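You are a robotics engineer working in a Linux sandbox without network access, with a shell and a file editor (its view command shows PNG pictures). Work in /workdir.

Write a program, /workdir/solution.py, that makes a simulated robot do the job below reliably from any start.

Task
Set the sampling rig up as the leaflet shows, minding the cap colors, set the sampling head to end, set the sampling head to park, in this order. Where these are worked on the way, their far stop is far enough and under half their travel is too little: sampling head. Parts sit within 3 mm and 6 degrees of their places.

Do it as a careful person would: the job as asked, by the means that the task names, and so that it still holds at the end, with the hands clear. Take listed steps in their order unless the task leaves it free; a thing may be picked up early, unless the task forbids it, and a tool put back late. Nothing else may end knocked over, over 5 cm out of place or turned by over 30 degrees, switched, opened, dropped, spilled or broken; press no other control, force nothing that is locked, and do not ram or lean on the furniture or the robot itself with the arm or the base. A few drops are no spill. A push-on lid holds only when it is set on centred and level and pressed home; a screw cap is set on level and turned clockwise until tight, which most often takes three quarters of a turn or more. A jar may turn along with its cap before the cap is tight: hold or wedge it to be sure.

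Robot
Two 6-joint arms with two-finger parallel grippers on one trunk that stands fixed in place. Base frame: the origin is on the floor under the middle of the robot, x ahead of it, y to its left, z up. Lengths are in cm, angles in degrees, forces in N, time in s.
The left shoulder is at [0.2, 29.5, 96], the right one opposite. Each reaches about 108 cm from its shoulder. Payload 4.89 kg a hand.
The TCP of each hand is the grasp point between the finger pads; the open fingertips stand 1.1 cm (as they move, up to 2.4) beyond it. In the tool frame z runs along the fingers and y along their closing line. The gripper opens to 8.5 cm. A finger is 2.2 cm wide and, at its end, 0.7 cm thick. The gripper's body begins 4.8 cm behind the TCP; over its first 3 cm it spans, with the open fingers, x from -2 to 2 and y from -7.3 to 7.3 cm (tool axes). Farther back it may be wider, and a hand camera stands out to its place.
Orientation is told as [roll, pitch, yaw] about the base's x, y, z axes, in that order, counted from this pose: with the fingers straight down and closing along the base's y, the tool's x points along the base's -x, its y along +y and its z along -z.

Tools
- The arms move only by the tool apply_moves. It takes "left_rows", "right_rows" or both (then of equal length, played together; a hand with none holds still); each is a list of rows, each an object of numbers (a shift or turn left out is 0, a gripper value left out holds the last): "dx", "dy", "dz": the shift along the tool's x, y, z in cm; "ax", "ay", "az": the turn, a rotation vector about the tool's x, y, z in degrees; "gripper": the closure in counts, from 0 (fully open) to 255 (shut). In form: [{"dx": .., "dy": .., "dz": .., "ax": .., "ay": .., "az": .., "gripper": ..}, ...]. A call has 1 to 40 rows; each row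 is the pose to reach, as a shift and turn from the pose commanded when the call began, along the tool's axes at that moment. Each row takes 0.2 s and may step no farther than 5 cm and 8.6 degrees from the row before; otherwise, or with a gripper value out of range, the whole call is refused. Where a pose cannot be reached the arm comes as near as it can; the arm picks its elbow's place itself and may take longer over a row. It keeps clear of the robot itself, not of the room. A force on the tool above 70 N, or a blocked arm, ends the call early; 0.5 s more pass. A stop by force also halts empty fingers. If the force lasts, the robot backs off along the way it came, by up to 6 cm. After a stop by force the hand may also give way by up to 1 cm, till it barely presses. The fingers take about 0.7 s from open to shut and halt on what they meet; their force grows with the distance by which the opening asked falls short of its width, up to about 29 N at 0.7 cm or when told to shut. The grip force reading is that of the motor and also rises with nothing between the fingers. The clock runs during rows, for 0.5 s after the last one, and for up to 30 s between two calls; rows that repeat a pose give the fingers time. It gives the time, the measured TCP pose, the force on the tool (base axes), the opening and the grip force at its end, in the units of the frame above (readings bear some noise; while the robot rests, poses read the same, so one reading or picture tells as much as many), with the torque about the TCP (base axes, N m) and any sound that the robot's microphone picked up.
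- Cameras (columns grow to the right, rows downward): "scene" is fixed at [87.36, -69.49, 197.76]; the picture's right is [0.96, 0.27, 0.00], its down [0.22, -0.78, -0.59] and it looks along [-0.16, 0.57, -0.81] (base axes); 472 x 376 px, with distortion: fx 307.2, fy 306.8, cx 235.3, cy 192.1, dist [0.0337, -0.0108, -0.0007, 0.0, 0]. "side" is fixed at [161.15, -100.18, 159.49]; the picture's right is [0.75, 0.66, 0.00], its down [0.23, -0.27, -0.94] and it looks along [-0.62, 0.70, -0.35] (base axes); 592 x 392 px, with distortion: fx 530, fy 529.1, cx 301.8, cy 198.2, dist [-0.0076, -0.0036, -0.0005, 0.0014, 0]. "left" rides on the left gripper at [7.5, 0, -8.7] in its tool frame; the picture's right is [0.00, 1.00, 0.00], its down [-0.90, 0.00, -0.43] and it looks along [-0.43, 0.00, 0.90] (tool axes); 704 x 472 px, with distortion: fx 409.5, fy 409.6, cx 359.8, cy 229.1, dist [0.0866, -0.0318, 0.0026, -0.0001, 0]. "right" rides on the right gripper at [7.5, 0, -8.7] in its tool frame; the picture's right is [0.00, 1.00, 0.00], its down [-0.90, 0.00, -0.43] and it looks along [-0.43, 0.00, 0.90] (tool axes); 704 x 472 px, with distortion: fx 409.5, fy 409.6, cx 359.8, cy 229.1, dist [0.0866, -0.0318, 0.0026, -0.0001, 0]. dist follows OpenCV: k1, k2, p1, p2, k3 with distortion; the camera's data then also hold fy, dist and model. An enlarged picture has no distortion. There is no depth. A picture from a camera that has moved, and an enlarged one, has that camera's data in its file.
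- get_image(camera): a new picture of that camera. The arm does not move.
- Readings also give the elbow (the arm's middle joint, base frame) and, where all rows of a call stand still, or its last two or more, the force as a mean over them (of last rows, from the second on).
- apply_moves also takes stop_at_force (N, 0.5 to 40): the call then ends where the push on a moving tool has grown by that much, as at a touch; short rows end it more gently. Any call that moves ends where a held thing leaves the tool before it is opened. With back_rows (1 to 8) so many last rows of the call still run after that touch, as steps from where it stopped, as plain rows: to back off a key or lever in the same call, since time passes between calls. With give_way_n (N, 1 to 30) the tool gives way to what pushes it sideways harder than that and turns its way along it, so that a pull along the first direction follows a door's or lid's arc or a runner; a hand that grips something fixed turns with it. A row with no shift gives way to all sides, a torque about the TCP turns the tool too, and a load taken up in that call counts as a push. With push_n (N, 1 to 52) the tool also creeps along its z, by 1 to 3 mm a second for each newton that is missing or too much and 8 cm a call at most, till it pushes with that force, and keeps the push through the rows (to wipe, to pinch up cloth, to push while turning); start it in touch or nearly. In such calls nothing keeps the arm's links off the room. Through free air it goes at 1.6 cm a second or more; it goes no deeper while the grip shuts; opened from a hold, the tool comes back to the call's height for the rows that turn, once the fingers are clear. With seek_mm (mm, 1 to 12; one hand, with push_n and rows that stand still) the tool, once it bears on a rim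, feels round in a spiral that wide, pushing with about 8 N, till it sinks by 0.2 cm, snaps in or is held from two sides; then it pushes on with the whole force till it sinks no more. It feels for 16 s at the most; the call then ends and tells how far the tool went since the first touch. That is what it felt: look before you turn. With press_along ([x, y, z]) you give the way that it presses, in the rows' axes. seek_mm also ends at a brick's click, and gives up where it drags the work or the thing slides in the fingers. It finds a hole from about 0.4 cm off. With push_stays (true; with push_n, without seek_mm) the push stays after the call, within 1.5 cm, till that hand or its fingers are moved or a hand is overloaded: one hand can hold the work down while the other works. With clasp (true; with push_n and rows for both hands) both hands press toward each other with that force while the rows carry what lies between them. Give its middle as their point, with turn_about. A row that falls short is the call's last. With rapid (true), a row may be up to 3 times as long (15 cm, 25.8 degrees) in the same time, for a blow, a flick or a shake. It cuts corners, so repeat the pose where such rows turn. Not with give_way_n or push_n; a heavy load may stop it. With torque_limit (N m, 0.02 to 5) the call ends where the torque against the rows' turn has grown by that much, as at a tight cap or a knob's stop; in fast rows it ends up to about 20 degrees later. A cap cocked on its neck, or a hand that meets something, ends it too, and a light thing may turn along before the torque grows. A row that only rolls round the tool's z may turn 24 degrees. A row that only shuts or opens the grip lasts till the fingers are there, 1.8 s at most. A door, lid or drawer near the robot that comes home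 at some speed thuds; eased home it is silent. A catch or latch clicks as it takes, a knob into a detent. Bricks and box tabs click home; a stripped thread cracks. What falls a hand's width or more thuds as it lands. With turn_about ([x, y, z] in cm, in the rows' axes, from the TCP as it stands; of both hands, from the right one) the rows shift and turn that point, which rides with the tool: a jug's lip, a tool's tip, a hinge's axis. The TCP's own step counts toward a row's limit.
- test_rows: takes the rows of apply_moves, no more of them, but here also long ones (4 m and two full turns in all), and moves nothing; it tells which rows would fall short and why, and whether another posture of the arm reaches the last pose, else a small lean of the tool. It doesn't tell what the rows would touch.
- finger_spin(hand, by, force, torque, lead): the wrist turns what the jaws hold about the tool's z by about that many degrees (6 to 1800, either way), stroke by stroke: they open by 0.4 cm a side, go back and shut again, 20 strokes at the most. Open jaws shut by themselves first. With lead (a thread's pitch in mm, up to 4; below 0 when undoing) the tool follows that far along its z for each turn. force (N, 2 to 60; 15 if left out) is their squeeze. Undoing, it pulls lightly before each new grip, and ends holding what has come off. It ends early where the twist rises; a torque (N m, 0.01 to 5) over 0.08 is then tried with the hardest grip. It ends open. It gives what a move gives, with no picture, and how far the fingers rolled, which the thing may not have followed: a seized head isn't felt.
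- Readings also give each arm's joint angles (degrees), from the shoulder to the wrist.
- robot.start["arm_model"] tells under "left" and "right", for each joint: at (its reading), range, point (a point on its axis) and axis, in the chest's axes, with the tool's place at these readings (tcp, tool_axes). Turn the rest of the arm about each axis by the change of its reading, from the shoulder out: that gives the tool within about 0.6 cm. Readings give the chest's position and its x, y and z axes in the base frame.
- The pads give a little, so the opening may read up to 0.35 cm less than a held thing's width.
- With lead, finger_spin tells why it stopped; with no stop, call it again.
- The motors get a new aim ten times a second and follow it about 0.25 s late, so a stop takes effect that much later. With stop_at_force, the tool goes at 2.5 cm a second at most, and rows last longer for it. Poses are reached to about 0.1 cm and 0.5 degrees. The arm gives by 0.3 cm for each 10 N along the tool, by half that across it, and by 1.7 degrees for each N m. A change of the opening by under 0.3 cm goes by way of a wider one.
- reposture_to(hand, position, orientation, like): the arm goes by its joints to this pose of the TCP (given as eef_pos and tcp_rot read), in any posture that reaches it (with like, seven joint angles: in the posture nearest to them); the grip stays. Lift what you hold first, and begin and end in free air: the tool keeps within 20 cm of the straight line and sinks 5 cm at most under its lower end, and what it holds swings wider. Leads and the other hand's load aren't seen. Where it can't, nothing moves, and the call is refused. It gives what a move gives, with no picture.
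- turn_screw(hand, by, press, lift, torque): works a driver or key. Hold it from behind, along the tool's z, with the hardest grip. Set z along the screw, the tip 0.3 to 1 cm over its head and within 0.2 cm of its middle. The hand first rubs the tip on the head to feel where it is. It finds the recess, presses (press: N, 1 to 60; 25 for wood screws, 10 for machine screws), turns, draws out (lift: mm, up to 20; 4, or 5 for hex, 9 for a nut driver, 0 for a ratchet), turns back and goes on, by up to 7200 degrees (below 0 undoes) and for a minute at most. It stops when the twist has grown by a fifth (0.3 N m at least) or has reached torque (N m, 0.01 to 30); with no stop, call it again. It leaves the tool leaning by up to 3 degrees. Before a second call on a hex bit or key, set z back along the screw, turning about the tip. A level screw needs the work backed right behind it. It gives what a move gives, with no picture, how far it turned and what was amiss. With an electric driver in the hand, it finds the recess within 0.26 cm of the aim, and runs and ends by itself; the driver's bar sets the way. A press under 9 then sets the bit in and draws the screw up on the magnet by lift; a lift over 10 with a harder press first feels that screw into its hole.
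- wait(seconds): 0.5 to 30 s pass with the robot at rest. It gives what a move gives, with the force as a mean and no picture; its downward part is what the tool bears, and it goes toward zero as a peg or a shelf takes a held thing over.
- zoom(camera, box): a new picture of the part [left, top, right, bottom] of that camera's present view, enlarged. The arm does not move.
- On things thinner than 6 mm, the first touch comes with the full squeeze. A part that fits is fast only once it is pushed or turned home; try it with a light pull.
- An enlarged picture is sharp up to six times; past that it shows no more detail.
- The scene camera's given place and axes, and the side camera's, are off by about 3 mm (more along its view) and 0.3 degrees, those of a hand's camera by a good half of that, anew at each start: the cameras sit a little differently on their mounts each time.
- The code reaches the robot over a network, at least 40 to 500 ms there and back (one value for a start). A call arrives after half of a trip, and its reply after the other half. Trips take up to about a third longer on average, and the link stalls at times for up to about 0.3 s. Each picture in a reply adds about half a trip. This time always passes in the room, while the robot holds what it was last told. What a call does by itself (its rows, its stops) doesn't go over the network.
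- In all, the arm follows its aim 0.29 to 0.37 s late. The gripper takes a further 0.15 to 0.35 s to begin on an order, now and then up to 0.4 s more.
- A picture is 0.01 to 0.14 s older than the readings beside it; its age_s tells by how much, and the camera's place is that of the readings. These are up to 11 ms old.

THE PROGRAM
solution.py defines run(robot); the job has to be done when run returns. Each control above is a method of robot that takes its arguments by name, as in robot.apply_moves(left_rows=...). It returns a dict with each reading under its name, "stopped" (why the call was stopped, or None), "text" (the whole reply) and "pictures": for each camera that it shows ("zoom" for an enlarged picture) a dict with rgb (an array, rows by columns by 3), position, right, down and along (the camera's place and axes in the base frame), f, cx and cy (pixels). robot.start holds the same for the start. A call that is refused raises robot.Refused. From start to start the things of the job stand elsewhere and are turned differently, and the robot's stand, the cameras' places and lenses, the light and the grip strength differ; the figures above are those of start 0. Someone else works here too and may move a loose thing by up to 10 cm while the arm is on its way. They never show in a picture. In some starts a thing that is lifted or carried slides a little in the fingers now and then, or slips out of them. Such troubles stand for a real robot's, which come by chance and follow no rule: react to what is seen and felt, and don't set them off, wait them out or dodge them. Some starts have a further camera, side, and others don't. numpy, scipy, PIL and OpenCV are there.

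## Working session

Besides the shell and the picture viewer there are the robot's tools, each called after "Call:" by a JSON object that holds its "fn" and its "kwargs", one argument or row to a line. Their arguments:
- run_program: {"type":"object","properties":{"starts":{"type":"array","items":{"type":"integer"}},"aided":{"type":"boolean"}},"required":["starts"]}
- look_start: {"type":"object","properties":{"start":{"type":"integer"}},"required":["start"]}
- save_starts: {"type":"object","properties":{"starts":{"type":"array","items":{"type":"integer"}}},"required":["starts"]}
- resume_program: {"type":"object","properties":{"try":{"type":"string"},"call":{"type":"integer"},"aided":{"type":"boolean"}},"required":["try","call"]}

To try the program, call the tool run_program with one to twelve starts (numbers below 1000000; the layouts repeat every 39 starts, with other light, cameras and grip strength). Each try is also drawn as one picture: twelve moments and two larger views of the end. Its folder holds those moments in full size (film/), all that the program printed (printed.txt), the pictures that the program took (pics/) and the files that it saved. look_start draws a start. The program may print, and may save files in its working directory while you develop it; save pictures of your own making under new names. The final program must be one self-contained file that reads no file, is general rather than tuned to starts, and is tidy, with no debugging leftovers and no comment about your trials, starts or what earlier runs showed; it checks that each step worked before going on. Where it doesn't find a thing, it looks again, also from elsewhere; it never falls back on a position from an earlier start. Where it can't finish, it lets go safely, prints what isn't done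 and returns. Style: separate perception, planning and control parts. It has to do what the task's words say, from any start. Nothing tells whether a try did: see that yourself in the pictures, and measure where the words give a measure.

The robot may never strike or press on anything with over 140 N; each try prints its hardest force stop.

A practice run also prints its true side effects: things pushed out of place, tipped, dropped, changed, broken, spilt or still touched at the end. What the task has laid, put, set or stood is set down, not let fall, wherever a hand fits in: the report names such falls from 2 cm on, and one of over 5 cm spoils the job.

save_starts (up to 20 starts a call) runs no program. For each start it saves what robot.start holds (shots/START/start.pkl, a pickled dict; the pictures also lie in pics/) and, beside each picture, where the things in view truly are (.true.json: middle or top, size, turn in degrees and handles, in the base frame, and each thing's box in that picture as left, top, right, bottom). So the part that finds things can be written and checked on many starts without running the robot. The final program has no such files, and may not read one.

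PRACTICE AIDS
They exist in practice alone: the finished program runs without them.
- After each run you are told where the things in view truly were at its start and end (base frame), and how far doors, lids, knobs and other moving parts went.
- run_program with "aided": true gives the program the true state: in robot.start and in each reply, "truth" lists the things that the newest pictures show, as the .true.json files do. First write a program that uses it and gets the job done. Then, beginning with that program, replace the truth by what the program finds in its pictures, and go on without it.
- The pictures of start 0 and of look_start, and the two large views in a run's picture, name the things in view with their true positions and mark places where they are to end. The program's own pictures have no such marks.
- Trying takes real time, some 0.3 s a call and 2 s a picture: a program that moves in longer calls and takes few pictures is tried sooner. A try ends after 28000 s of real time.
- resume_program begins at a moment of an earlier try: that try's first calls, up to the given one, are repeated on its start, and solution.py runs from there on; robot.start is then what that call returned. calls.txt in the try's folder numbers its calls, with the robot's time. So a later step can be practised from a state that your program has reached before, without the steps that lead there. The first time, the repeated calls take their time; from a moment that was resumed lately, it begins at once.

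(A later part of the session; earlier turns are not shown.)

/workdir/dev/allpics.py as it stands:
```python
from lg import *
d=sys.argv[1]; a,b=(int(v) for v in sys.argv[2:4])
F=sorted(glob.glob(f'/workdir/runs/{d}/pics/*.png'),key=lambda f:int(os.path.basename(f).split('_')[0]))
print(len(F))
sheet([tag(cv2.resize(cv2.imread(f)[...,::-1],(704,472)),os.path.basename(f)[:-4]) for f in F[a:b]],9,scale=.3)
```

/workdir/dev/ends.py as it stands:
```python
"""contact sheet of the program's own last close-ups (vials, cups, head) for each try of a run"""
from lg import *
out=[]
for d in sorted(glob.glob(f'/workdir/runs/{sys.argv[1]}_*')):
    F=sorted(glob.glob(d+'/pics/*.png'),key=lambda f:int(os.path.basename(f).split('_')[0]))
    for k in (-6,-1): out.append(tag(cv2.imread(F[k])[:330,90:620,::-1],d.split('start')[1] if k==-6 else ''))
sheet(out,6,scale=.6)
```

Call:
{"fn": "run_program", "kwargs": {
  "starts": [1595,1596,1597,1598,1630,1603,1608,1609,1612,1616,1617,1619]
}}

```text
start 1595: the program ran to its end; ended at 884 s after 353 calls; force stops 0; side effects: none; picture: runs/034_start1595/film.png
truly, at the start (base frame, cm): sampling rig stage middle [69.5, 17.5, 99.4], turned -90.0 degrees; five-well block middle [61.7, -14.7, 92.6], turned 90.0 degrees; green-capped screening vial middle [79.7, -15.1, 93.0], turned -94.0 degrees; white-capped screening vial middle [70.2, -21.7, 93.6], turned -163.0 degrees; yellow-capped screening vial middle [56.9, 4.2, 93.0], turned 131.0 degrees; red-capped screening vial middle [55.0, -13.4, 93.0], turned -64.0 degrees; blue-capped screening vial middle [80.7, -23.5, 93.0], turned -98.0 degrees; black-capped rinse vial middle [74.0, -21.7, 94.4], turned 99.0 degrees; black-capped rinse vial middle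 [60.2, -38.9, 93.8], turned -136.0 degrees; cream wash cup middle [78.9, -34.4, 93.1], turned -5.0 degrees; orange waste cup middle [67.5, -29.4, 93.4], turned -165.0 degrees; sampling syringe middle [74.1, -28.3, 97.8], turned -90.0 degrees; sampling head middle [70.2, 33.7, 106.9], slid to 0.0 (shut 0.0, open 32.4)
truly, at the end (base frame, cm): sampling rig stage middle [69.5, 17.5, 99.4], turned -90.0 degrees; five-well block middle [65.5, 5.6, 93.4], turned 90.0 degrees; green-capped screening vial middle [65.5, 2.7, 95.0], turned -34.0 degrees; white-capped screening vial middle [65.5, 5.7, 95.0], turned -103.0 degrees; yellow-capped screening vial middle [65.5, -0.2, 95.0], turned -169.0 degrees; red-capped screening vial middle [65.5, 8.6, 95.0], turned -4.0 degrees; blue-capped screening vial middle [65.5, 11.5, 95.0], turned -98.0 degrees; black-capped rinse vial middle [70.8, 36.5, 108.8], turned 149.0 degrees; black-capped rinse vial middle [70.7, 30.9, 108.8], turned -166.0 degrees; cream wash cup middle [65.6, 22.5, 94.2], turned -171.0 degrees; orange waste cup middle [65.6, 17.7, 94.2], turned 174.0 degrees; sampling syringe middle [65.5, 33.7, 104.7], turned -69.0 degrees; sampling head middle [70.2, 33.7, 106.9], slid to 0.0 (shut 0.0, open 32.4)
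truly, parts that move: sampling head slides from 0 (shut) to 324 (open) mm: 0 at the start, 0 to 324 on the way, 0 at the end; stir knob turns from 0 (shut) to 270 (open) degrees: 0 at the start, 0 to 0 on the way, 0 at the end; hotplate power switch turns from -12 (shut) to 12 (open) degrees: 12 at the start, 12 to 12 on the way, 12 at the end
Done: the rig is set up, and its head has been at END and is back at PARK.

start 1596: the program ran to its end; ended at 930 s after 371 calls; force stops 0; side effects: none; picture: runs/034_start1596/film.png
truly, at the start (base frame, cm): sampling rig stage middle [69.5, 12.5, 99.4], turned -90.0 degrees; five-well block middle [60.7, -21.7, 92.6], turned -90.0 degrees; green-capped screening vial middle [76.5, -11.9, 93.4], turned 29.0 degrees; white-capped screening vial middle [80.2, -20.3, 93.0], turned 99.0 degrees; yellow-capped screening vial middle [78.6, -41.8, 93.0], turned 141.0 degrees; red-capped screening vial middle [73.5, -44.5, 93.0], turned -62.0 degrees; blue-capped screening vial middle [55.1, -13.4, 93.0], turned -17.0 degrees; black-capped rinse vial middle [76.2, -39.5, 92.1], turned -80.0 degrees; black-capped rinse vial middle [69.0, -34.9, 94.4], turned -64.0 degrees; cream wash cup middle [68.5, -41.1, 92.8], turned -136.0 degrees; orange waste cup middle [69.1, -16.1, 93.4], turned -161.0 degrees; sampling syringe middle [74.1, -33.3, 97.8], turned -90.0 degrees; sampling head middle [70.2, 28.7, 106.9], slid to 0.0 (shut 0.0, open 32.4)
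truly, at the end (base frame, cm): sampling rig stage middle [69.5, 12.5, 99.4], turned -90.0 degrees; five-well block middle [65.5, 0.7, 93.4], turned 90.0 degrees; green-capped screening vial middle [65.4, -2.2, 95.0], turned 1.0 degrees; white-capped screening vial middle [65.5, 0.6, 95.0], turned 159.0 degrees; yellow-capped screening vial middle [65.4, -5.2, 95.0], turned 107.0 degrees; red-capped screening vial middle [65.4, 3.5, 95.0], turned -2.0 degrees; blue-capped screening vial middle [65.4, 6.4, 95.0], turned -17.0 degrees; black-capped rinse vial middle [70.7, 31.5, 108.8], turned 167.0 degrees; black-capped rinse vial middle [70.7, 25.9, 108.8], turned 47.0 degrees; cream wash cup middle [65.5, 17.4, 94.2], turned -136.0 degrees; orange waste cup middle [65.5, 12.6, 94.2], turned -73.0 degrees; sampling syringe middle [65.5, 28.7, 104.7], turned 20.0 degrees; sampling head middle [70.2, 28.7, 106.9], slid to 0.0 (shut 0.0, open 32.4)
truly, parts that move: sampling head slides from 0 (shut) to 324 (open) mm: 0 at the start, 0 to 324 on the way, 0 at the end; stir knob turns from 0 (shut) to 270 (open) degrees: 0 at the start, 0 to 0 on the way, 0 at the end; hotplate power switch turns from -12 (shut) to 12 (open) degrees: 12 at the start, 12 to 12 on the way, 12 at the end
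Done: the rig is set up, and its head has been at END and is back at PARK.

start 1597: the program ran to its end; ended at 844 s after 347 calls; force stops 0; side effects: none; picture: runs/034_start1597/film.png
truly, at the start (base frame, cm): sampling rig stage middle [69.5, 12.5, 99.4], turned -90.0 degrees; five-well block middle [60.7, -21.7, 92.6], turned -90.0 degrees; green-capped screening vial middle [80.3, -31.5, 93.0], turned -70.0 degrees; white-capped screening vial middle [55.1, -20.5, 93.0], turned 109.0 degrees; yellow-capped screening vial middle [55.8, 1.8, 93.0], turned 68.0 degrees; red-capped screening vial middle [67.0, -43.0, 93.0], turned -74.0 degrees; blue-capped screening vial middle [59.3, -41.6, 93.0], turned -137.0 degrees; black-capped rinse vial middle [82.3, -28.5, 92.1], turned 84.0 degrees; black-capped rinse vial middle [55.6, -25.6, 93.8], turned 111.0 degrees; cream wash cup middle [70.4, -15.8, 93.4], turned 108.0 degrees; orange waste cup middle [69.1, -21.4, 93.4], turned 15.0 degrees; sampling syringe middle [74.1, -33.3, 97.8], turned -90.0 degrees; sampling head middle [70.2, 28.7, 106.9], slid to 0.0 (shut 0.0, open 32.4)
truly, at the end (base frame, cm): sampling rig stage middle [69.5, 12.5, 99.4], turned -90.0 degrees; five-well block middle [65.5, 0.6, 93.4], turned -90.0 degrees; green-capped screening vial middle [65.5, -2.2, 95.0], turned -70.0 degrees; white-capped screening vial middle [65.5, 0.7, 95.0], turned 120.0 degrees; yellow-capped screening vial middle [65.6, -5.2, 95.0], turned 128.0 degrees; red-capped screening vial middle [65.5, 3.5, 95.0], turned -13.0 degrees; blue-capped screening vial middle [65.5, 6.5, 95.0], turned -137.0 degrees; black-capped rinse vial middle [70.7, 31.5, 108.8], turned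 128.0 degrees; black-capped rinse vial middle [70.7, 25.9, 108.8], turned 111.0 degrees; cream wash cup middle [65.5, 17.6, 94.2], turned -103.0 degrees; orange waste cup middle [65.5, 12.8, 94.2], turned 144.0 degrees; sampling syringe middle [65.5, 28.7, 104.7], turned -10.0 degrees; sampling head middle [70.2, 28.7, 106.9], slid to 0.0 (shut 0.0, open 32.4)
truly, parts that move: sampling head slides from 0 (shut) to 324 (open) mm: 0 at the start, 0 to 324 on the way, 0 at the end; stir knob turns from 0 (shut) to 270 (open) degrees: 0 at the start, 0 to 0 on the way, 0 at the end; hotplate power switch turns from -12 (shut) to 12 (open) degrees: 12 at the start, 12 to 12 on the way, 12 at the end
Done: the rig is set up, and its head has been at END and is back at PARK.

start 1598: the program ran to its end; ended at 932 s after 344 calls; force stops 0; side effects: none; picture: runs/034_start1598/film.png
truly, at the start (base frame, cm): sampling rig stage middle [74.5, 2.5, 99.4], turned -90.0 degrees; five-well block middle [65.7, -31.7, 92.6], turned -90.0 degrees; green-capped screening vial middle [85.0, -31.9, 93.0], turned 84.0 degrees; white-capped screening vial middle [71.7, -43.8, 93.6], turned 73.0 degrees; yellow-capped screening vial middle [85.3, -39.8, 93.0], turned 17.0 degrees; red-capped screening vial middle [61.9, -12.5, 93.0], turned 38.0 degrees; blue-capped screening vial middle [62.4, -50.2, 93.0], turned -124.0 degrees; black-capped rinse vial middle [75.7, -37.7, 94.4], turned -49.0 degrees; black-capped rinse vial middle [79.1, -31.1, 94.4], turned -90.0 degrees; cream wash cup middle [79.0, -53.5, 92.8], turned 60.0 degrees; orange waste cup middle [72.6, -49.2, 92.8], turned -178.0 degrees; sampling syringe middle [79.1, -43.3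, 97.8], turned -90.0 degrees; sampling head middle [75.2, 18.7, 106.9], slid to 0.0 (shut 0.0, open 32.4)
truly, at the end (base frame, cm): sampling rig stage middle [74.5, 2.5, 99.4], turned -90.0 degrees; five-well block middle [70.5, -9.4, 93.4], turned 90.0 degrees; green-capped screening vial middle [70.5, -12.3, 95.0], turned 143.0 degrees; white-capped screening vial middle [70.5, -9.4, 95.0], turned 133.0 degrees; yellow-capped screening vial middle [70.4, -15.2, 95.0], turned 77.0 degrees; red-capped screening vial middle [70.5, -6.5, 95.0], turned 98.0 degrees; blue-capped screening vial middle [70.5, -3.6, 95.0], turned -124.0 degrees; black-capped rinse vial middle [75.7, 15.9, 108.8], turned 82.0 degrees; black-capped rinse vial middle [75.7, 21.5, 108.8], turned -160.0 degrees; cream wash cup middle [70.5, 7.4, 94.2], turned 101.0 degrees; orange waste cup middle [70.5, 2.6, 94.2], turned -128.0 degrees; sampling syringe middle [70.5, 18.7, 104.7], turned -11.0 degrees; sampling head middle [75.2, 18.7, 106.9], slid to -0.0 (shut 0.0, open 32.4)
truly, parts that move: sampling head slides from 0 (shut) to 324 (open) mm: 0 at the start, 0 to 324 on the way, -0 at the end; stir knob turns from 0 (shut) to 270 (open) degrees: 0 at the start, 0 to 0 on the way, 0 at the end; hotplate power switch turns from -12 (shut) to 12 (open) degrees: 12 at the start, 12 to 12 on the way, 12 at the end
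Done: the rig is set up, and its head has been at END and is back at PARK.

start 1630: the program ran to its end; ended at 1034 s after 349 calls; force stops 0; side effects: none; picture: runs/034_start1630/film.png
truly, at the start (base frame, cm): sampling rig stage middle [79.5, 17.5, 99.4], turned -90.0 degrees; five-well block middle [67.0, -14.7, 92.5], turned -85.0 degrees; green-capped screening vial middle [80.4, -14.2, 93.6], turned -71.0 degrees; white-capped screening vial middle [79.6, -30.3, 93.6], turned 34.0 degrees; yellow-capped screening vial middle [78.6, -35.6, 93.0], turned -174.0 degrees; red-capped screening vial middle [65.9, 6.4, 93.0], turned -10.0 degrees; blue-capped screening vial middle [73.2, -18.2, 93.6], turned 174.0 degrees; black-capped rinse vial middle [74.1, -35.4, 93.8], turned 0.0 degrees; black-capped rinse vial middle [89.4, -13.3, 93.8], turned 81.0 degrees; cream wash cup middle [68.8, -35.0, 92.8], turned 15.0 degrees; orange waste cup middle [85.8, -36.1, 92.8], turned 118.0 degrees; sampling syringe middle [84.1, -28.3, 97.8], turned -90.0 degrees; sampling head middle [80.2, 33.7, 106.9], slid to 0.0 (shut 0.0, open 32.4)
truly, at the end (base frame, cm): sampling rig stage middle [79.5, 17.5, 99.4], turned -90.0 degrees; five-well block middle [75.5, 5.7, 93.4], turned -90.0 degrees; green-capped screening vial middle [75.5, 2.8, 95.0], turned -11.0 degrees; white-capped screening vial middle [75.5, 5.7, 95.0], turned 44.0 degrees; yellow-capped screening vial middle [75.5, -0.1, 95.0], turned -113.0 degrees; red-capped screening vial middle [75.5, 8.6, 95.0], turned 49.0 degrees; blue-capped screening vial middle [75.5, 11.5, 95.0], turned -57.0 degrees; black-capped rinse vial middle [80.7, 30.9, 108.8], turned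 130.0 degrees; black-capped rinse vial middle [80.8, 36.5, 108.8], turned 151.0 degrees; cream wash cup middle [75.6, 22.5, 94.2], turned -25.0 degrees; orange waste cup middle [75.5, 17.7, 94.2], turned 69.0 degrees; sampling syringe middle [75.5, 33.7, 104.7], turned -80.0 degrees; sampling head middle [80.2, 33.7, 106.9], slid to -0.0 (shut 0.0, open 32.4)
truly, parts that move: sampling head slides from 0 (shut) to 324 (open) mm: 0 at the start, 0 to 324 on the way, -0 at the end; heat knob turns from 0 (shut) to 270 (open) degrees: 0 at the start, 0 to 0 on the way, 0 at the end; hotplate power switch turns from -12 (shut) to 12 (open) degrees: 12 at the start, 12 to 12 on the way, 12 at the end; stir knob turns from 0 (shut) to 270 (open) degrees: 0 at the start, 0 to 0 on the way, 0 at the end
Done: the rig is set up, and its head has been at END and is back at PARK.

start 1603: the program ran to its end; ended at 1017 s after 381 calls; force stops 0; side effects: none; picture: runs/034_start1603/film.png
truly, at the start (base frame, cm): sampling rig stage middle [43.8, 61.5, 99.4], turned -45.0 degrees; five-well block middle [61.8, 31.1, 92.6], turned -45.0 degrees; green-capped screening vial middle [79.7, 25.0, 91.4], turned -130.0 degrees; white-capped screening vial middle [78.6, 15.9, 93.0], turned 130.0 degrees; yellow-capped screening vial middle [73.5, 26.2, 93.6], turned 72.0 degrees; red-capped screening vial middle [75.1, 18.2, 93.0], turned 74.0 degrees; blue-capped screening vial middle [39.7, 46.9, 93.0], turned -86.0 degrees; black-capped rinse vial middle [72.8, 49.3, 92.1], turned -42.0 degrees; black-capped rinse vial middle [79.4, 41.5, 93.8], turned -55.0 degrees; cream wash cup middle [72.6, 32.5, 93.4], turned 134.0 degrees; orange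 waste cup middle [84.5, 27.4, 92.8], turned -40.0 degrees; sampling syringe middle [79.5, 32.4, 97.8], turned -45.0 degrees; sampling head middle [32.9, 73.5, 106.9], slid to 0.0 (shut 0.0, open 32.4)
truly, at the end (base frame, cm): sampling rig stage middle [43.8, 61.5, 99.4], turned -45.0 degrees; five-well block middle [49.3, 50.4, 93.4], turned -45.0 degrees; green-capped screening vial middle [51.4, 48.3, 95.0], turned 47.0 degrees; white-capped screening vial middle [49.3, 50.4, 95.0], turned -166.0 degrees; yellow-capped screening vial middle [53.4, 46.3, 95.0], turned 140.0 degrees; red-capped screening vial middle [47.2, 52.4, 95.0], turned 139.0 degrees; blue-capped screening vial middle [45.2, 54.5, 95.0], turned -82.0 degrees; black-capped rinse vial middle [31.2, 75.8, 108.8], turned -61.0 degrees; black-capped rinse vial middle [35.2, 71.9, 108.8], turned 10.0 degrees; cream wash cup middle [37.5, 62.3, 94.2], turned 179.0 degrees; orange waste cup middle [40.8, 58.9, 94.2], turned -15.0 degrees; sampling syringe middle [29.6, 70.1, 104.7], turned -85.0 degrees; sampling head middle [32.9, 73.5, 106.9], slid to -0.0 (shut 0.0, open 32.4); rig leaflet middle [11.6, 94.4, 104.0], turned -45.0 degrees
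truly, parts that move: sampling head slides from 0 (shut) to 324 (open) mm: 0 at the start, 0 to 324 on the way, -0 at the end; stir knob turns from 0 (shut) to 270 (open) degrees: 0 at the start, 0 to 0 on the way, 0 at the end; hotplate power switch turns from -12 (shut) to 12 (open) degrees: 12 at the start, 12 to 12 on the way, 12 at the end
Done: the rig is set up, and its head has been at END and is back at PARK.

start 1608: the program ran to its end; ended at 965 s after 349 calls; force stops 0; side effects: none; picture: runs/034_start1608/film.png
truly, at the start (base frame, cm): sampling rig stage middle [69.5, 17.5, 99.4], turned -90.0 degrees; five-well block middle [61.9, -16.4, 92.6], turned -91.0 degrees; green-capped screening vial middle [71.2, -18.4, 93.6], turned 108.0 degrees; white-capped screening vial middle [56.3, -38.6, 93.0], turned -5.0 degrees; yellow-capped screening vial middle [55.4, -12.9, 93.0], turned 31.0 degrees; red-capped screening vial middle [56.3, 4.9, 93.0], turned 161.0 degrees; blue-capped screening vial middle [60.0, -38.4, 93.0], turned 152.0 degrees; black-capped rinse vial middle [55.8, -1.8, 93.8], turned -153.0 degrees; black-capped rinse vial middle [66.4, -29.5, 94.4], turned -84.0 degrees; cream wash cup middle [68.2, -35.1, 92.8], turned 146.0 degrees; orange waste cup middle [76.1, -35.0, 92.8], turned -61.0 degrees; sampling syringe middle [75.2, -28.2, 97.8], turned -91.0 degrees; sampling head middle [70.2, 33.7, 106.9], slid to 0.0 (shut 0.0, open 32.4)
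truly, at the end (base frame, cm): sampling rig stage middle [69.5, 17.5, 99.4], turned -90.0 degrees; five-well block middle [65.5, 5.7, 93.4], turned -90.0 degrees; green-capped screening vial middle [65.5, 2.8, 95.0], turned 168.0 degrees; white-capped screening vial middle [65.5, 5.7, 95.0], turned 54.0 degrees; yellow-capped screening vial middle [65.5, -0.1, 95.0], turned 91.0 degrees; red-capped screening vial middle [65.5, 8.6, 95.0], turned -138.0 degrees; blue-capped screening vial middle [65.5, 11.5, 95.0], turned 152.0 degrees; black-capped rinse vial middle [70.7, 30.9, 108.8], turned -83.0 degrees; black-capped rinse vial middle [70.8, 36.5, 108.8], turned -100.0 degrees; cream wash cup middle [65.4, 22.5, 94.2], turned 115.0 degrees; orange waste cup middle [65.5, 17.7, 94.2], turned -44.0 degrees; sampling syringe middle [65.5, 33.7, 104.7], turned -39.0 degrees; sampling head middle [70.2, 33.7, 106.9], slid to -0.0 (shut 0.0, open 32.4)
truly, parts that move: sampling head slides from 0 (shut) to 324 (open) mm: 0 at the start, 0 to 324 on the way, -0 at the end; stir knob turns from 0 (shut) to 270 (open) degrees: 0 at the start, 0 to 0 on the way, 0 at the end; hotplate power switch turns from -12 (shut) to 12 (open) degrees: 12 at the start, 12 to 12 on the way, 12 at the end
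Done: the rig is set up, and its head has been at END and is back at PARK.

start 1609: the program ran to its end; ended at 898 s after 344 calls; force stops 0; side effects: none; picture: runs/034_start1609/film.png
truly, at the start (base frame, cm): sampling rig stage middle [69.5, 12.5, 99.4], turned -90.0 degrees; five-well block middle [79.8, -31.1, 92.4], turned -96.0 degrees; green-capped screening vial middle [69.0, -29.3, 93.6], turned 163.0 degrees; white-capped screening vial middle [69.9, -19.9, 93.6], turned 28.0 degrees; yellow-capped screening vial middle [70.1, -14.9, 93.6], turned 39.0 degrees; red-capped screening vial middle [57.9, -38.7, 93.0], turned -175.0 degrees; blue-capped screening vial middle [62.0, -15.0, 93.6], turned -179.0 degrees; black-capped rinse vial middle [71.5, -40.2, 93.8], turned -122.0 degrees; black-capped rinse vial middle [55.8, -20.2, 93.8], turned 79.0 degrees; cream wash cup middle [62.4, -43.7, 92.8], turned 0.0 degrees; orange waste cup middle [55.9, -30.4, 93.1], turned -86.0 degrees; sampling syringe middle [74.1, -33.3, 97.8], turned -90.0 degrees; sampling head middle [70.2, 28.7, 106.9], slid to 0.0 (shut 0.0, open 32.4)
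truly, at the end (base frame, cm): sampling rig stage middle [69.5, 12.5, 99.4], turned -90.0 degrees; five-well block middle [65.5, 0.6, 93.4], turned -90.0 degrees; green-capped screening vial middle [65.5, -2.3, 95.0], turned -137.0 degrees; white-capped screening vial middle [65.5, 0.6, 95.0], turned 89.0 degrees; yellow-capped screening vial middle [65.5, -5.1, 95.0], turned 99.0 degrees; red-capped screening vial middle [65.5, 3.5, 95.0], turned -114.0 degrees; blue-capped screening vial middle [65.5, 6.4, 95.0], turned -179.0 degrees; black-capped rinse vial middle [70.8, 25.9, 108.8], turned 158.0 degrees; black-capped rinse vial middle [70.7, 31.5, 108.8], turned 80.0 degrees; cream wash cup middle [65.5, 17.4, 94.2], turned 41.0 degrees; orange waste cup middle [65.5, 12.6, 94.2], turned 157.0 degrees; sampling syringe middle [65.5, 28.7, 104.7], turned -90.0 degrees; sampling head middle [70.2, 28.7, 106.9], slid to 0.0 (shut 0.0, open 32.4)
truly, parts that move: sampling head slides from 0 (shut) to 324 (open) mm: 0 at the start, 0 to 324 on the way, 0 at the end; stir knob turns from 0 (shut) to 270 (open) degrees: 0 at the start, 0 to 0 on the way, 0 at the end; hotplate power switch turns from -12 (shut) to 12 (open) degrees: 12 at the start, 12 to 12 on the way, 12 at the end
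Done: the rig is set up, and its head has been at END and is back at PARK.

start 1612: the program ran to its end; ended at 898 s after 343 calls; force stops 0; side effects: none; picture: runs/034_start1612/film.png
truly, at the start (base frame, cm): sampling rig stage middle [64.5, 22.5, 99.4], turned -90.0 degrees; five-well block middle [55.7, -11.7, 92.6], turned -90.0 degrees; green-capped screening vial middle [75.5, -11.0, 93.0], turned 57.0 degrees; white-capped screening vial middle [65.2, -17.2, 93.6], turned 20.0 degrees; yellow-capped screening vial middle [51.8, 5.3, 93.0], turned -23.0 degrees; red-capped screening vial middle [51.8, 13.5, 93.0], turned -5.0 degrees; blue-capped screening vial middle [65.0, -32.7, 93.0], turned 104.0 degrees; black-capped rinse vial middle [68.9, -31.3, 93.8], turned 1.0 degrees; black-capped rinse vial middle [75.0, -21.8, 93.8], turned 52.0 degrees; cream wash cup middle [52.6, -24.9, 93.4], turned -63.0 degrees; orange waste cup middle [75.1, -34.1, 93.0], turned 104.0 degrees; sampling syringe middle [69.1, -23.3, 97.8], turned -90.0 degrees; sampling head middle [65.2, 38.7, 106.9], slid to 0.0 (shut 0.0, open 32.4)
truly, at the end (base frame, cm): sampling rig stage middle [64.5, 22.5, 99.4], turned -90.0 degrees; five-well block middle [60.5, 10.7, 93.4], turned 90.0 degrees; green-capped screening vial middle [60.4, 7.8, 95.0], turned 117.0 degrees; white-capped screening vial middle [60.5, 10.7, 95.0], turned 80.0 degrees; yellow-capped screening vial middle [60.4, 4.9, 95.0], turned 37.0 degrees; red-capped screening vial middle [60.4, 13.6, 95.0], turned 54.0 degrees; blue-capped screening vial middle [60.4, 16.5, 95.0], turned 103.0 degrees; black-capped rinse vial middle [65.7, 35.9, 108.8], turned -90.0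 degrees; black-capped rinse vial middle [65.7, 41.5, 108.8], turned 102.0 degrees; cream wash cup middle [60.6, 27.5, 94.2], turned -23.0 degrees; orange waste cup middle [60.5, 22.6, 94.2], turned -38.0 degrees; sampling syringe middle [60.5, 38.7, 104.7], turned -40.0 degrees; sampling head middle [65.2, 38.7, 106.9], slid to -0.0 (shut 0.0, open 32.4)
truly, parts that move: sampling head slides from 0 (shut) to 324 (open) mm: 0 at the start, 0 to 324 on the way, -0 at the end; hotplate power switch turns from -12 (shut) to 12 (open) degrees: 12 at the start, 12 to 12 on the way, 12 at the end; stir knob turns from 0 (shut) to 270 (open) degrees: 0 at the start, 0 to 0 on the way, 0 at the end
Done: the rig is set up, and its head has been at END and is back at PARK.

start 1616: the program ran to its end; ended at 849 s after 344 calls; force stops 0; side effects: none; picture: runs/034_start1616/film.png
truly, at the start (base frame, cm): sampling rig stage middle [59.5, 22.5, 99.4], turned -90.0 degrees; five-well block middle [50.7, -11.7, 92.6], turned -90.0 degrees; green-capped screening vial middle [47.1, -28.8, 93.0], turned 176.0 degrees; white-capped screening vial middle [54.9, -24.2, 93.6], turned -16.0 degrees; yellow-capped screening vial middle [45.5, -7.0, 93.0], turned -151.0 degrees; red-capped screening vial middle [64.4, -33.0, 93.0], turned -103.0 degrees; blue-capped screening vial middle [69.9, -24.5, 91.4], turned -88.0 degrees; black-capped rinse vial middle [45.7, 7.6, 93.8], turned 113.0 degrees; black-capped rinse vial middle [70.7, -14.1, 93.8], turned -28.0 degrees; cream wash cup middle [55.1, -32.2, 92.8], turned -1.0 degrees; orange waste cup middle [70.6, -31.7, 92.8], turned 49.0 degrees; sampling syringe middle [64.1, -23.3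, 97.8], turned -90.0 degrees; sampling head middle [60.2, 38.7, 106.9], slid to 0.0 (shut 0.0, open 32.4)
truly, at the end (base frame, cm): sampling rig stage middle [59.5, 22.5, 99.4], turned -90.0 degrees; five-well block middle [55.5, 10.7, 93.4], turned -90.0 degrees; green-capped screening vial middle [55.5, 7.8, 95.0], turned -125.0 degrees; white-capped screening vial middle [55.5, 10.7, 95.0], turned 44.0 degrees; yellow-capped screening vial middle [55.5, 4.8, 95.0], turned -91.0 degrees; red-capped screening vial middle [55.5, 13.6, 95.0], turned -43.0 degrees; blue-capped screening vial middle [55.5, 16.5, 95.0], turned -105.0 degrees; black-capped rinse vial middle [60.7, 35.8, 108.8], turned 154.0 degrees; black-capped rinse vial middle [60.7, 41.5, 108.8], turned -98.0 degrees; cream wash cup middle [55.5, 27.5, 94.2], turned -12.0 degrees; orange waste cup middle [55.5, 22.6, 94.2], turned -100.0 degrees; sampling syringe middle [55.5, 38.6, 104.7], turned -70.0 degrees; sampling head middle [60.2, 38.7, 106.9], slid to 0.04 (shut 0.0, open 32.4)
truly, parts that move: sampling head slides from 0 (shut) to 324 (open) mm: 0 at the start, 0 to 324 on the way, 0.4 at the end; stir knob turns from 0 (shut) to 270 (open) degrees: 0 at the start, 0 to 0 on the way, 0 at the end; hotplate power switch turns from -12 (shut) to 12 (open) degrees: 12 at the start, 12 to 12 on the way, 12 at the end
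Done: the rig is set up, and its head has been at END and is back at PARK.

start 1617: the program ran to its end; ended at 949 s after 347 calls; force stops 0; side effects: none; picture: runs/034_start1617/film.png
truly, at the start (base frame, cm): sampling rig stage middle [54.5, 17.5, 99.4], turned -90.0 degrees; five-well block middle [45.7, -16.7, 92.6], turned -90.0 degrees; green-capped screening vial middle [64.4, -15.5, 93.0], turned -105.0 degrees; white-capped screening vial middle [40.9, 10.9, 93.0], turned 176.0 degrees; yellow-capped screening vial middle [62.4, -31.9, 93.0], turned 131.0 degrees; red-capped screening vial middle [42.6, -37.2, 93.0], turned -86.0 degrees; blue-capped screening vial middle [65.3, -8.9, 93.0], turned 169.0 degrees; black-capped rinse vial middle [41.1, -28.6, 93.8], turned 159.0 degrees; black-capped rinse vial middle [50.3, -37.8, 93.8], turned -141.0 degrees; cream wash cup middle [54.0, -32.6, 93.1], turned 102.0 degrees; orange waste cup middle [60.8, -36.4, 92.8], turned 176.0 degrees; sampling syringe middle [59.1, -28.3, 97.8], turned -90.0 degrees; sampling head middle [55.2, 33.7, 106.9], slid to 0.0 (shut 0.0, open 32.4)
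truly, at the end (base frame, cm): sampling rig stage middle [54.5, 17.5, 99.4], turned -90.0 degrees; five-well block middle [50.5, 5.7, 93.4], turned -90.0 degrees; green-capped screening vial middle [50.5, 2.8, 95.0], turned -46.0 degrees; white-capped screening vial middle [50.4, 5.7, 95.0], turned -126.0 degrees; yellow-capped screening vial middle [50.4, -0.1, 95.0], turned -99.0 degrees; red-capped screening vial middle [50.5, 8.6, 95.0], turned -26.0 degrees; blue-capped screening vial middle [50.5, 11.5, 95.0], turned 129.0 degrees; black-capped rinse vial middle [55.7, 30.9, 108.8], turned -132.0 degrees; black-capped rinse vial middle [55.7, 36.5, 108.8], turned -32.0 degrees; cream wash cup middle [50.5, 22.5, 94.2], turned 123.0 degrees; orange waste cup middle [50.5, 17.7, 94.2], turned -175.0 degrees; sampling syringe middle [50.5, 33.7, 104.7], turned -80.0 degrees; sampling head middle [55.2, 33.7, 106.9], slid to 0.0 (shut 0.0, open 32.4)
truly, parts that move: sampling head slides from 0 (shut) to 324 (open) mm: 0 at the start, 0 to 324 on the way, 0 at the end; stir knob turns from 0 (shut) to 270 (open) degrees: 0 at the start, 0 to 0 on the way, 0 at the end; hotplate power switch turns from -12 (shut) to 12 (open) degrees: 12 at the start, 12 to 12 on the way, 12 at the end
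Done: the rig is set up, and its head has been at END and is back at PARK.

start 1619: the program ran to its end; ended at 1077 s after 441 calls; force stops 0; side effects: none; picture: runs/034_start1619/film.png
truly, at the start (base frame, cm): sampling rig stage middle [69.5, 12.5, 99.4], turned -90.0 degrees; five-well block middle [60.7, -21.7, 92.6], turned -90.0 degrees; green-capped screening vial middle [74.3, -42.7, 93.0], turned -107.0 degrees; white-capped screening vial middle [79.1, -35.0, 92.1], turned 60.0 degrees; yellow-capped screening vial middle [73.8, -15.6, 93.6], turned -108.0 degrees; red-capped screening vial middle [70.7, -44.1, 93.0], turned 133.0 degrees; blue-capped screening vial middle [67.7, -32.7, 93.6], turned -136.0 degrees; black-capped rinse vial middle [79.6, -27.8, 93.8], turned 3.0 degrees; black-capped rinse vial middle [66.2, -41.5, 93.8], turned -71.0 degrees; cream wash cup middle [59.5, -42.3, 92.8], turned 111.0 degrees; orange waste cup middle [80.6, -21.9, 92.8], turned -31.0 degrees; sampling syringe middle [74.1, -33.3, 97.8], turned -90.0 degrees; sampling head middle [70.2, 28.7, 106.9], slid to 0.0 (shut 0.0, open 32.4)
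truly, at the end (base frame, cm): sampling rig stage middle [69.5, 12.5, 99.4], turned -90.0 degrees; five-well block middle [65.5, 0.7, 93.4], turned -90.0 degrees; green-capped screening vial middle [65.5, -2.2, 95.0], turned -107.0 degrees; white-capped screening vial middle [65.5, 0.8, 95.0], turned 80.0 degrees; yellow-capped screening vial middle [65.5, -5.0, 95.0], turned -48.0 degrees; red-capped screening vial middle [65.5, 3.6, 95.0], turned -170.0 degrees; blue-capped screening vial middle [65.6, 6.5, 95.0], turned -167.0 degrees; black-capped rinse vial middle [70.8, 31.5, 108.8], turned 103.0 degrees; black-capped rinse vial middle [70.7, 25.9, 108.8], turned -40.0 degrees; cream wash cup middle [65.5, 17.5, 94.2], turned 146.0 degrees; orange waste cup middle [65.5, 12.7, 94.2], turned -25.0 degrees; sampling syringe middle [65.5, 28.7, 104.7], turned -88.0 degrees; sampling head middle [70.2, 28.7, 106.9], slid to -0.0 (shut 0.0, open 32.4)
truly, parts that move: sampling head slides from 0 (shut) to 324 (open) mm: 0 at the start, 0 to 324 on the way, -0 at the end; hotplate power switch turns from -12 (shut) to 12 (open) degrees: 12 at the start, 12 to 12 on the way, 12 at the end; stir knob turns from 0 (shut) to 270 (open) degrees: 0 at the start, 0 to 0 on the way, 0 at the end
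Trying again: the fingers shut to 0.0 cm instead of 1.5 cm.
Done: the rig is set up, and its head has been at END and is back at PARK.
```

```bash
cd /workdir; python3 dev/ends.py 034 | tail -n 3; cp v/a.png v/ends034.png; python3 dev/allpics.py 034_start1619 30 93
```

```text
145
```

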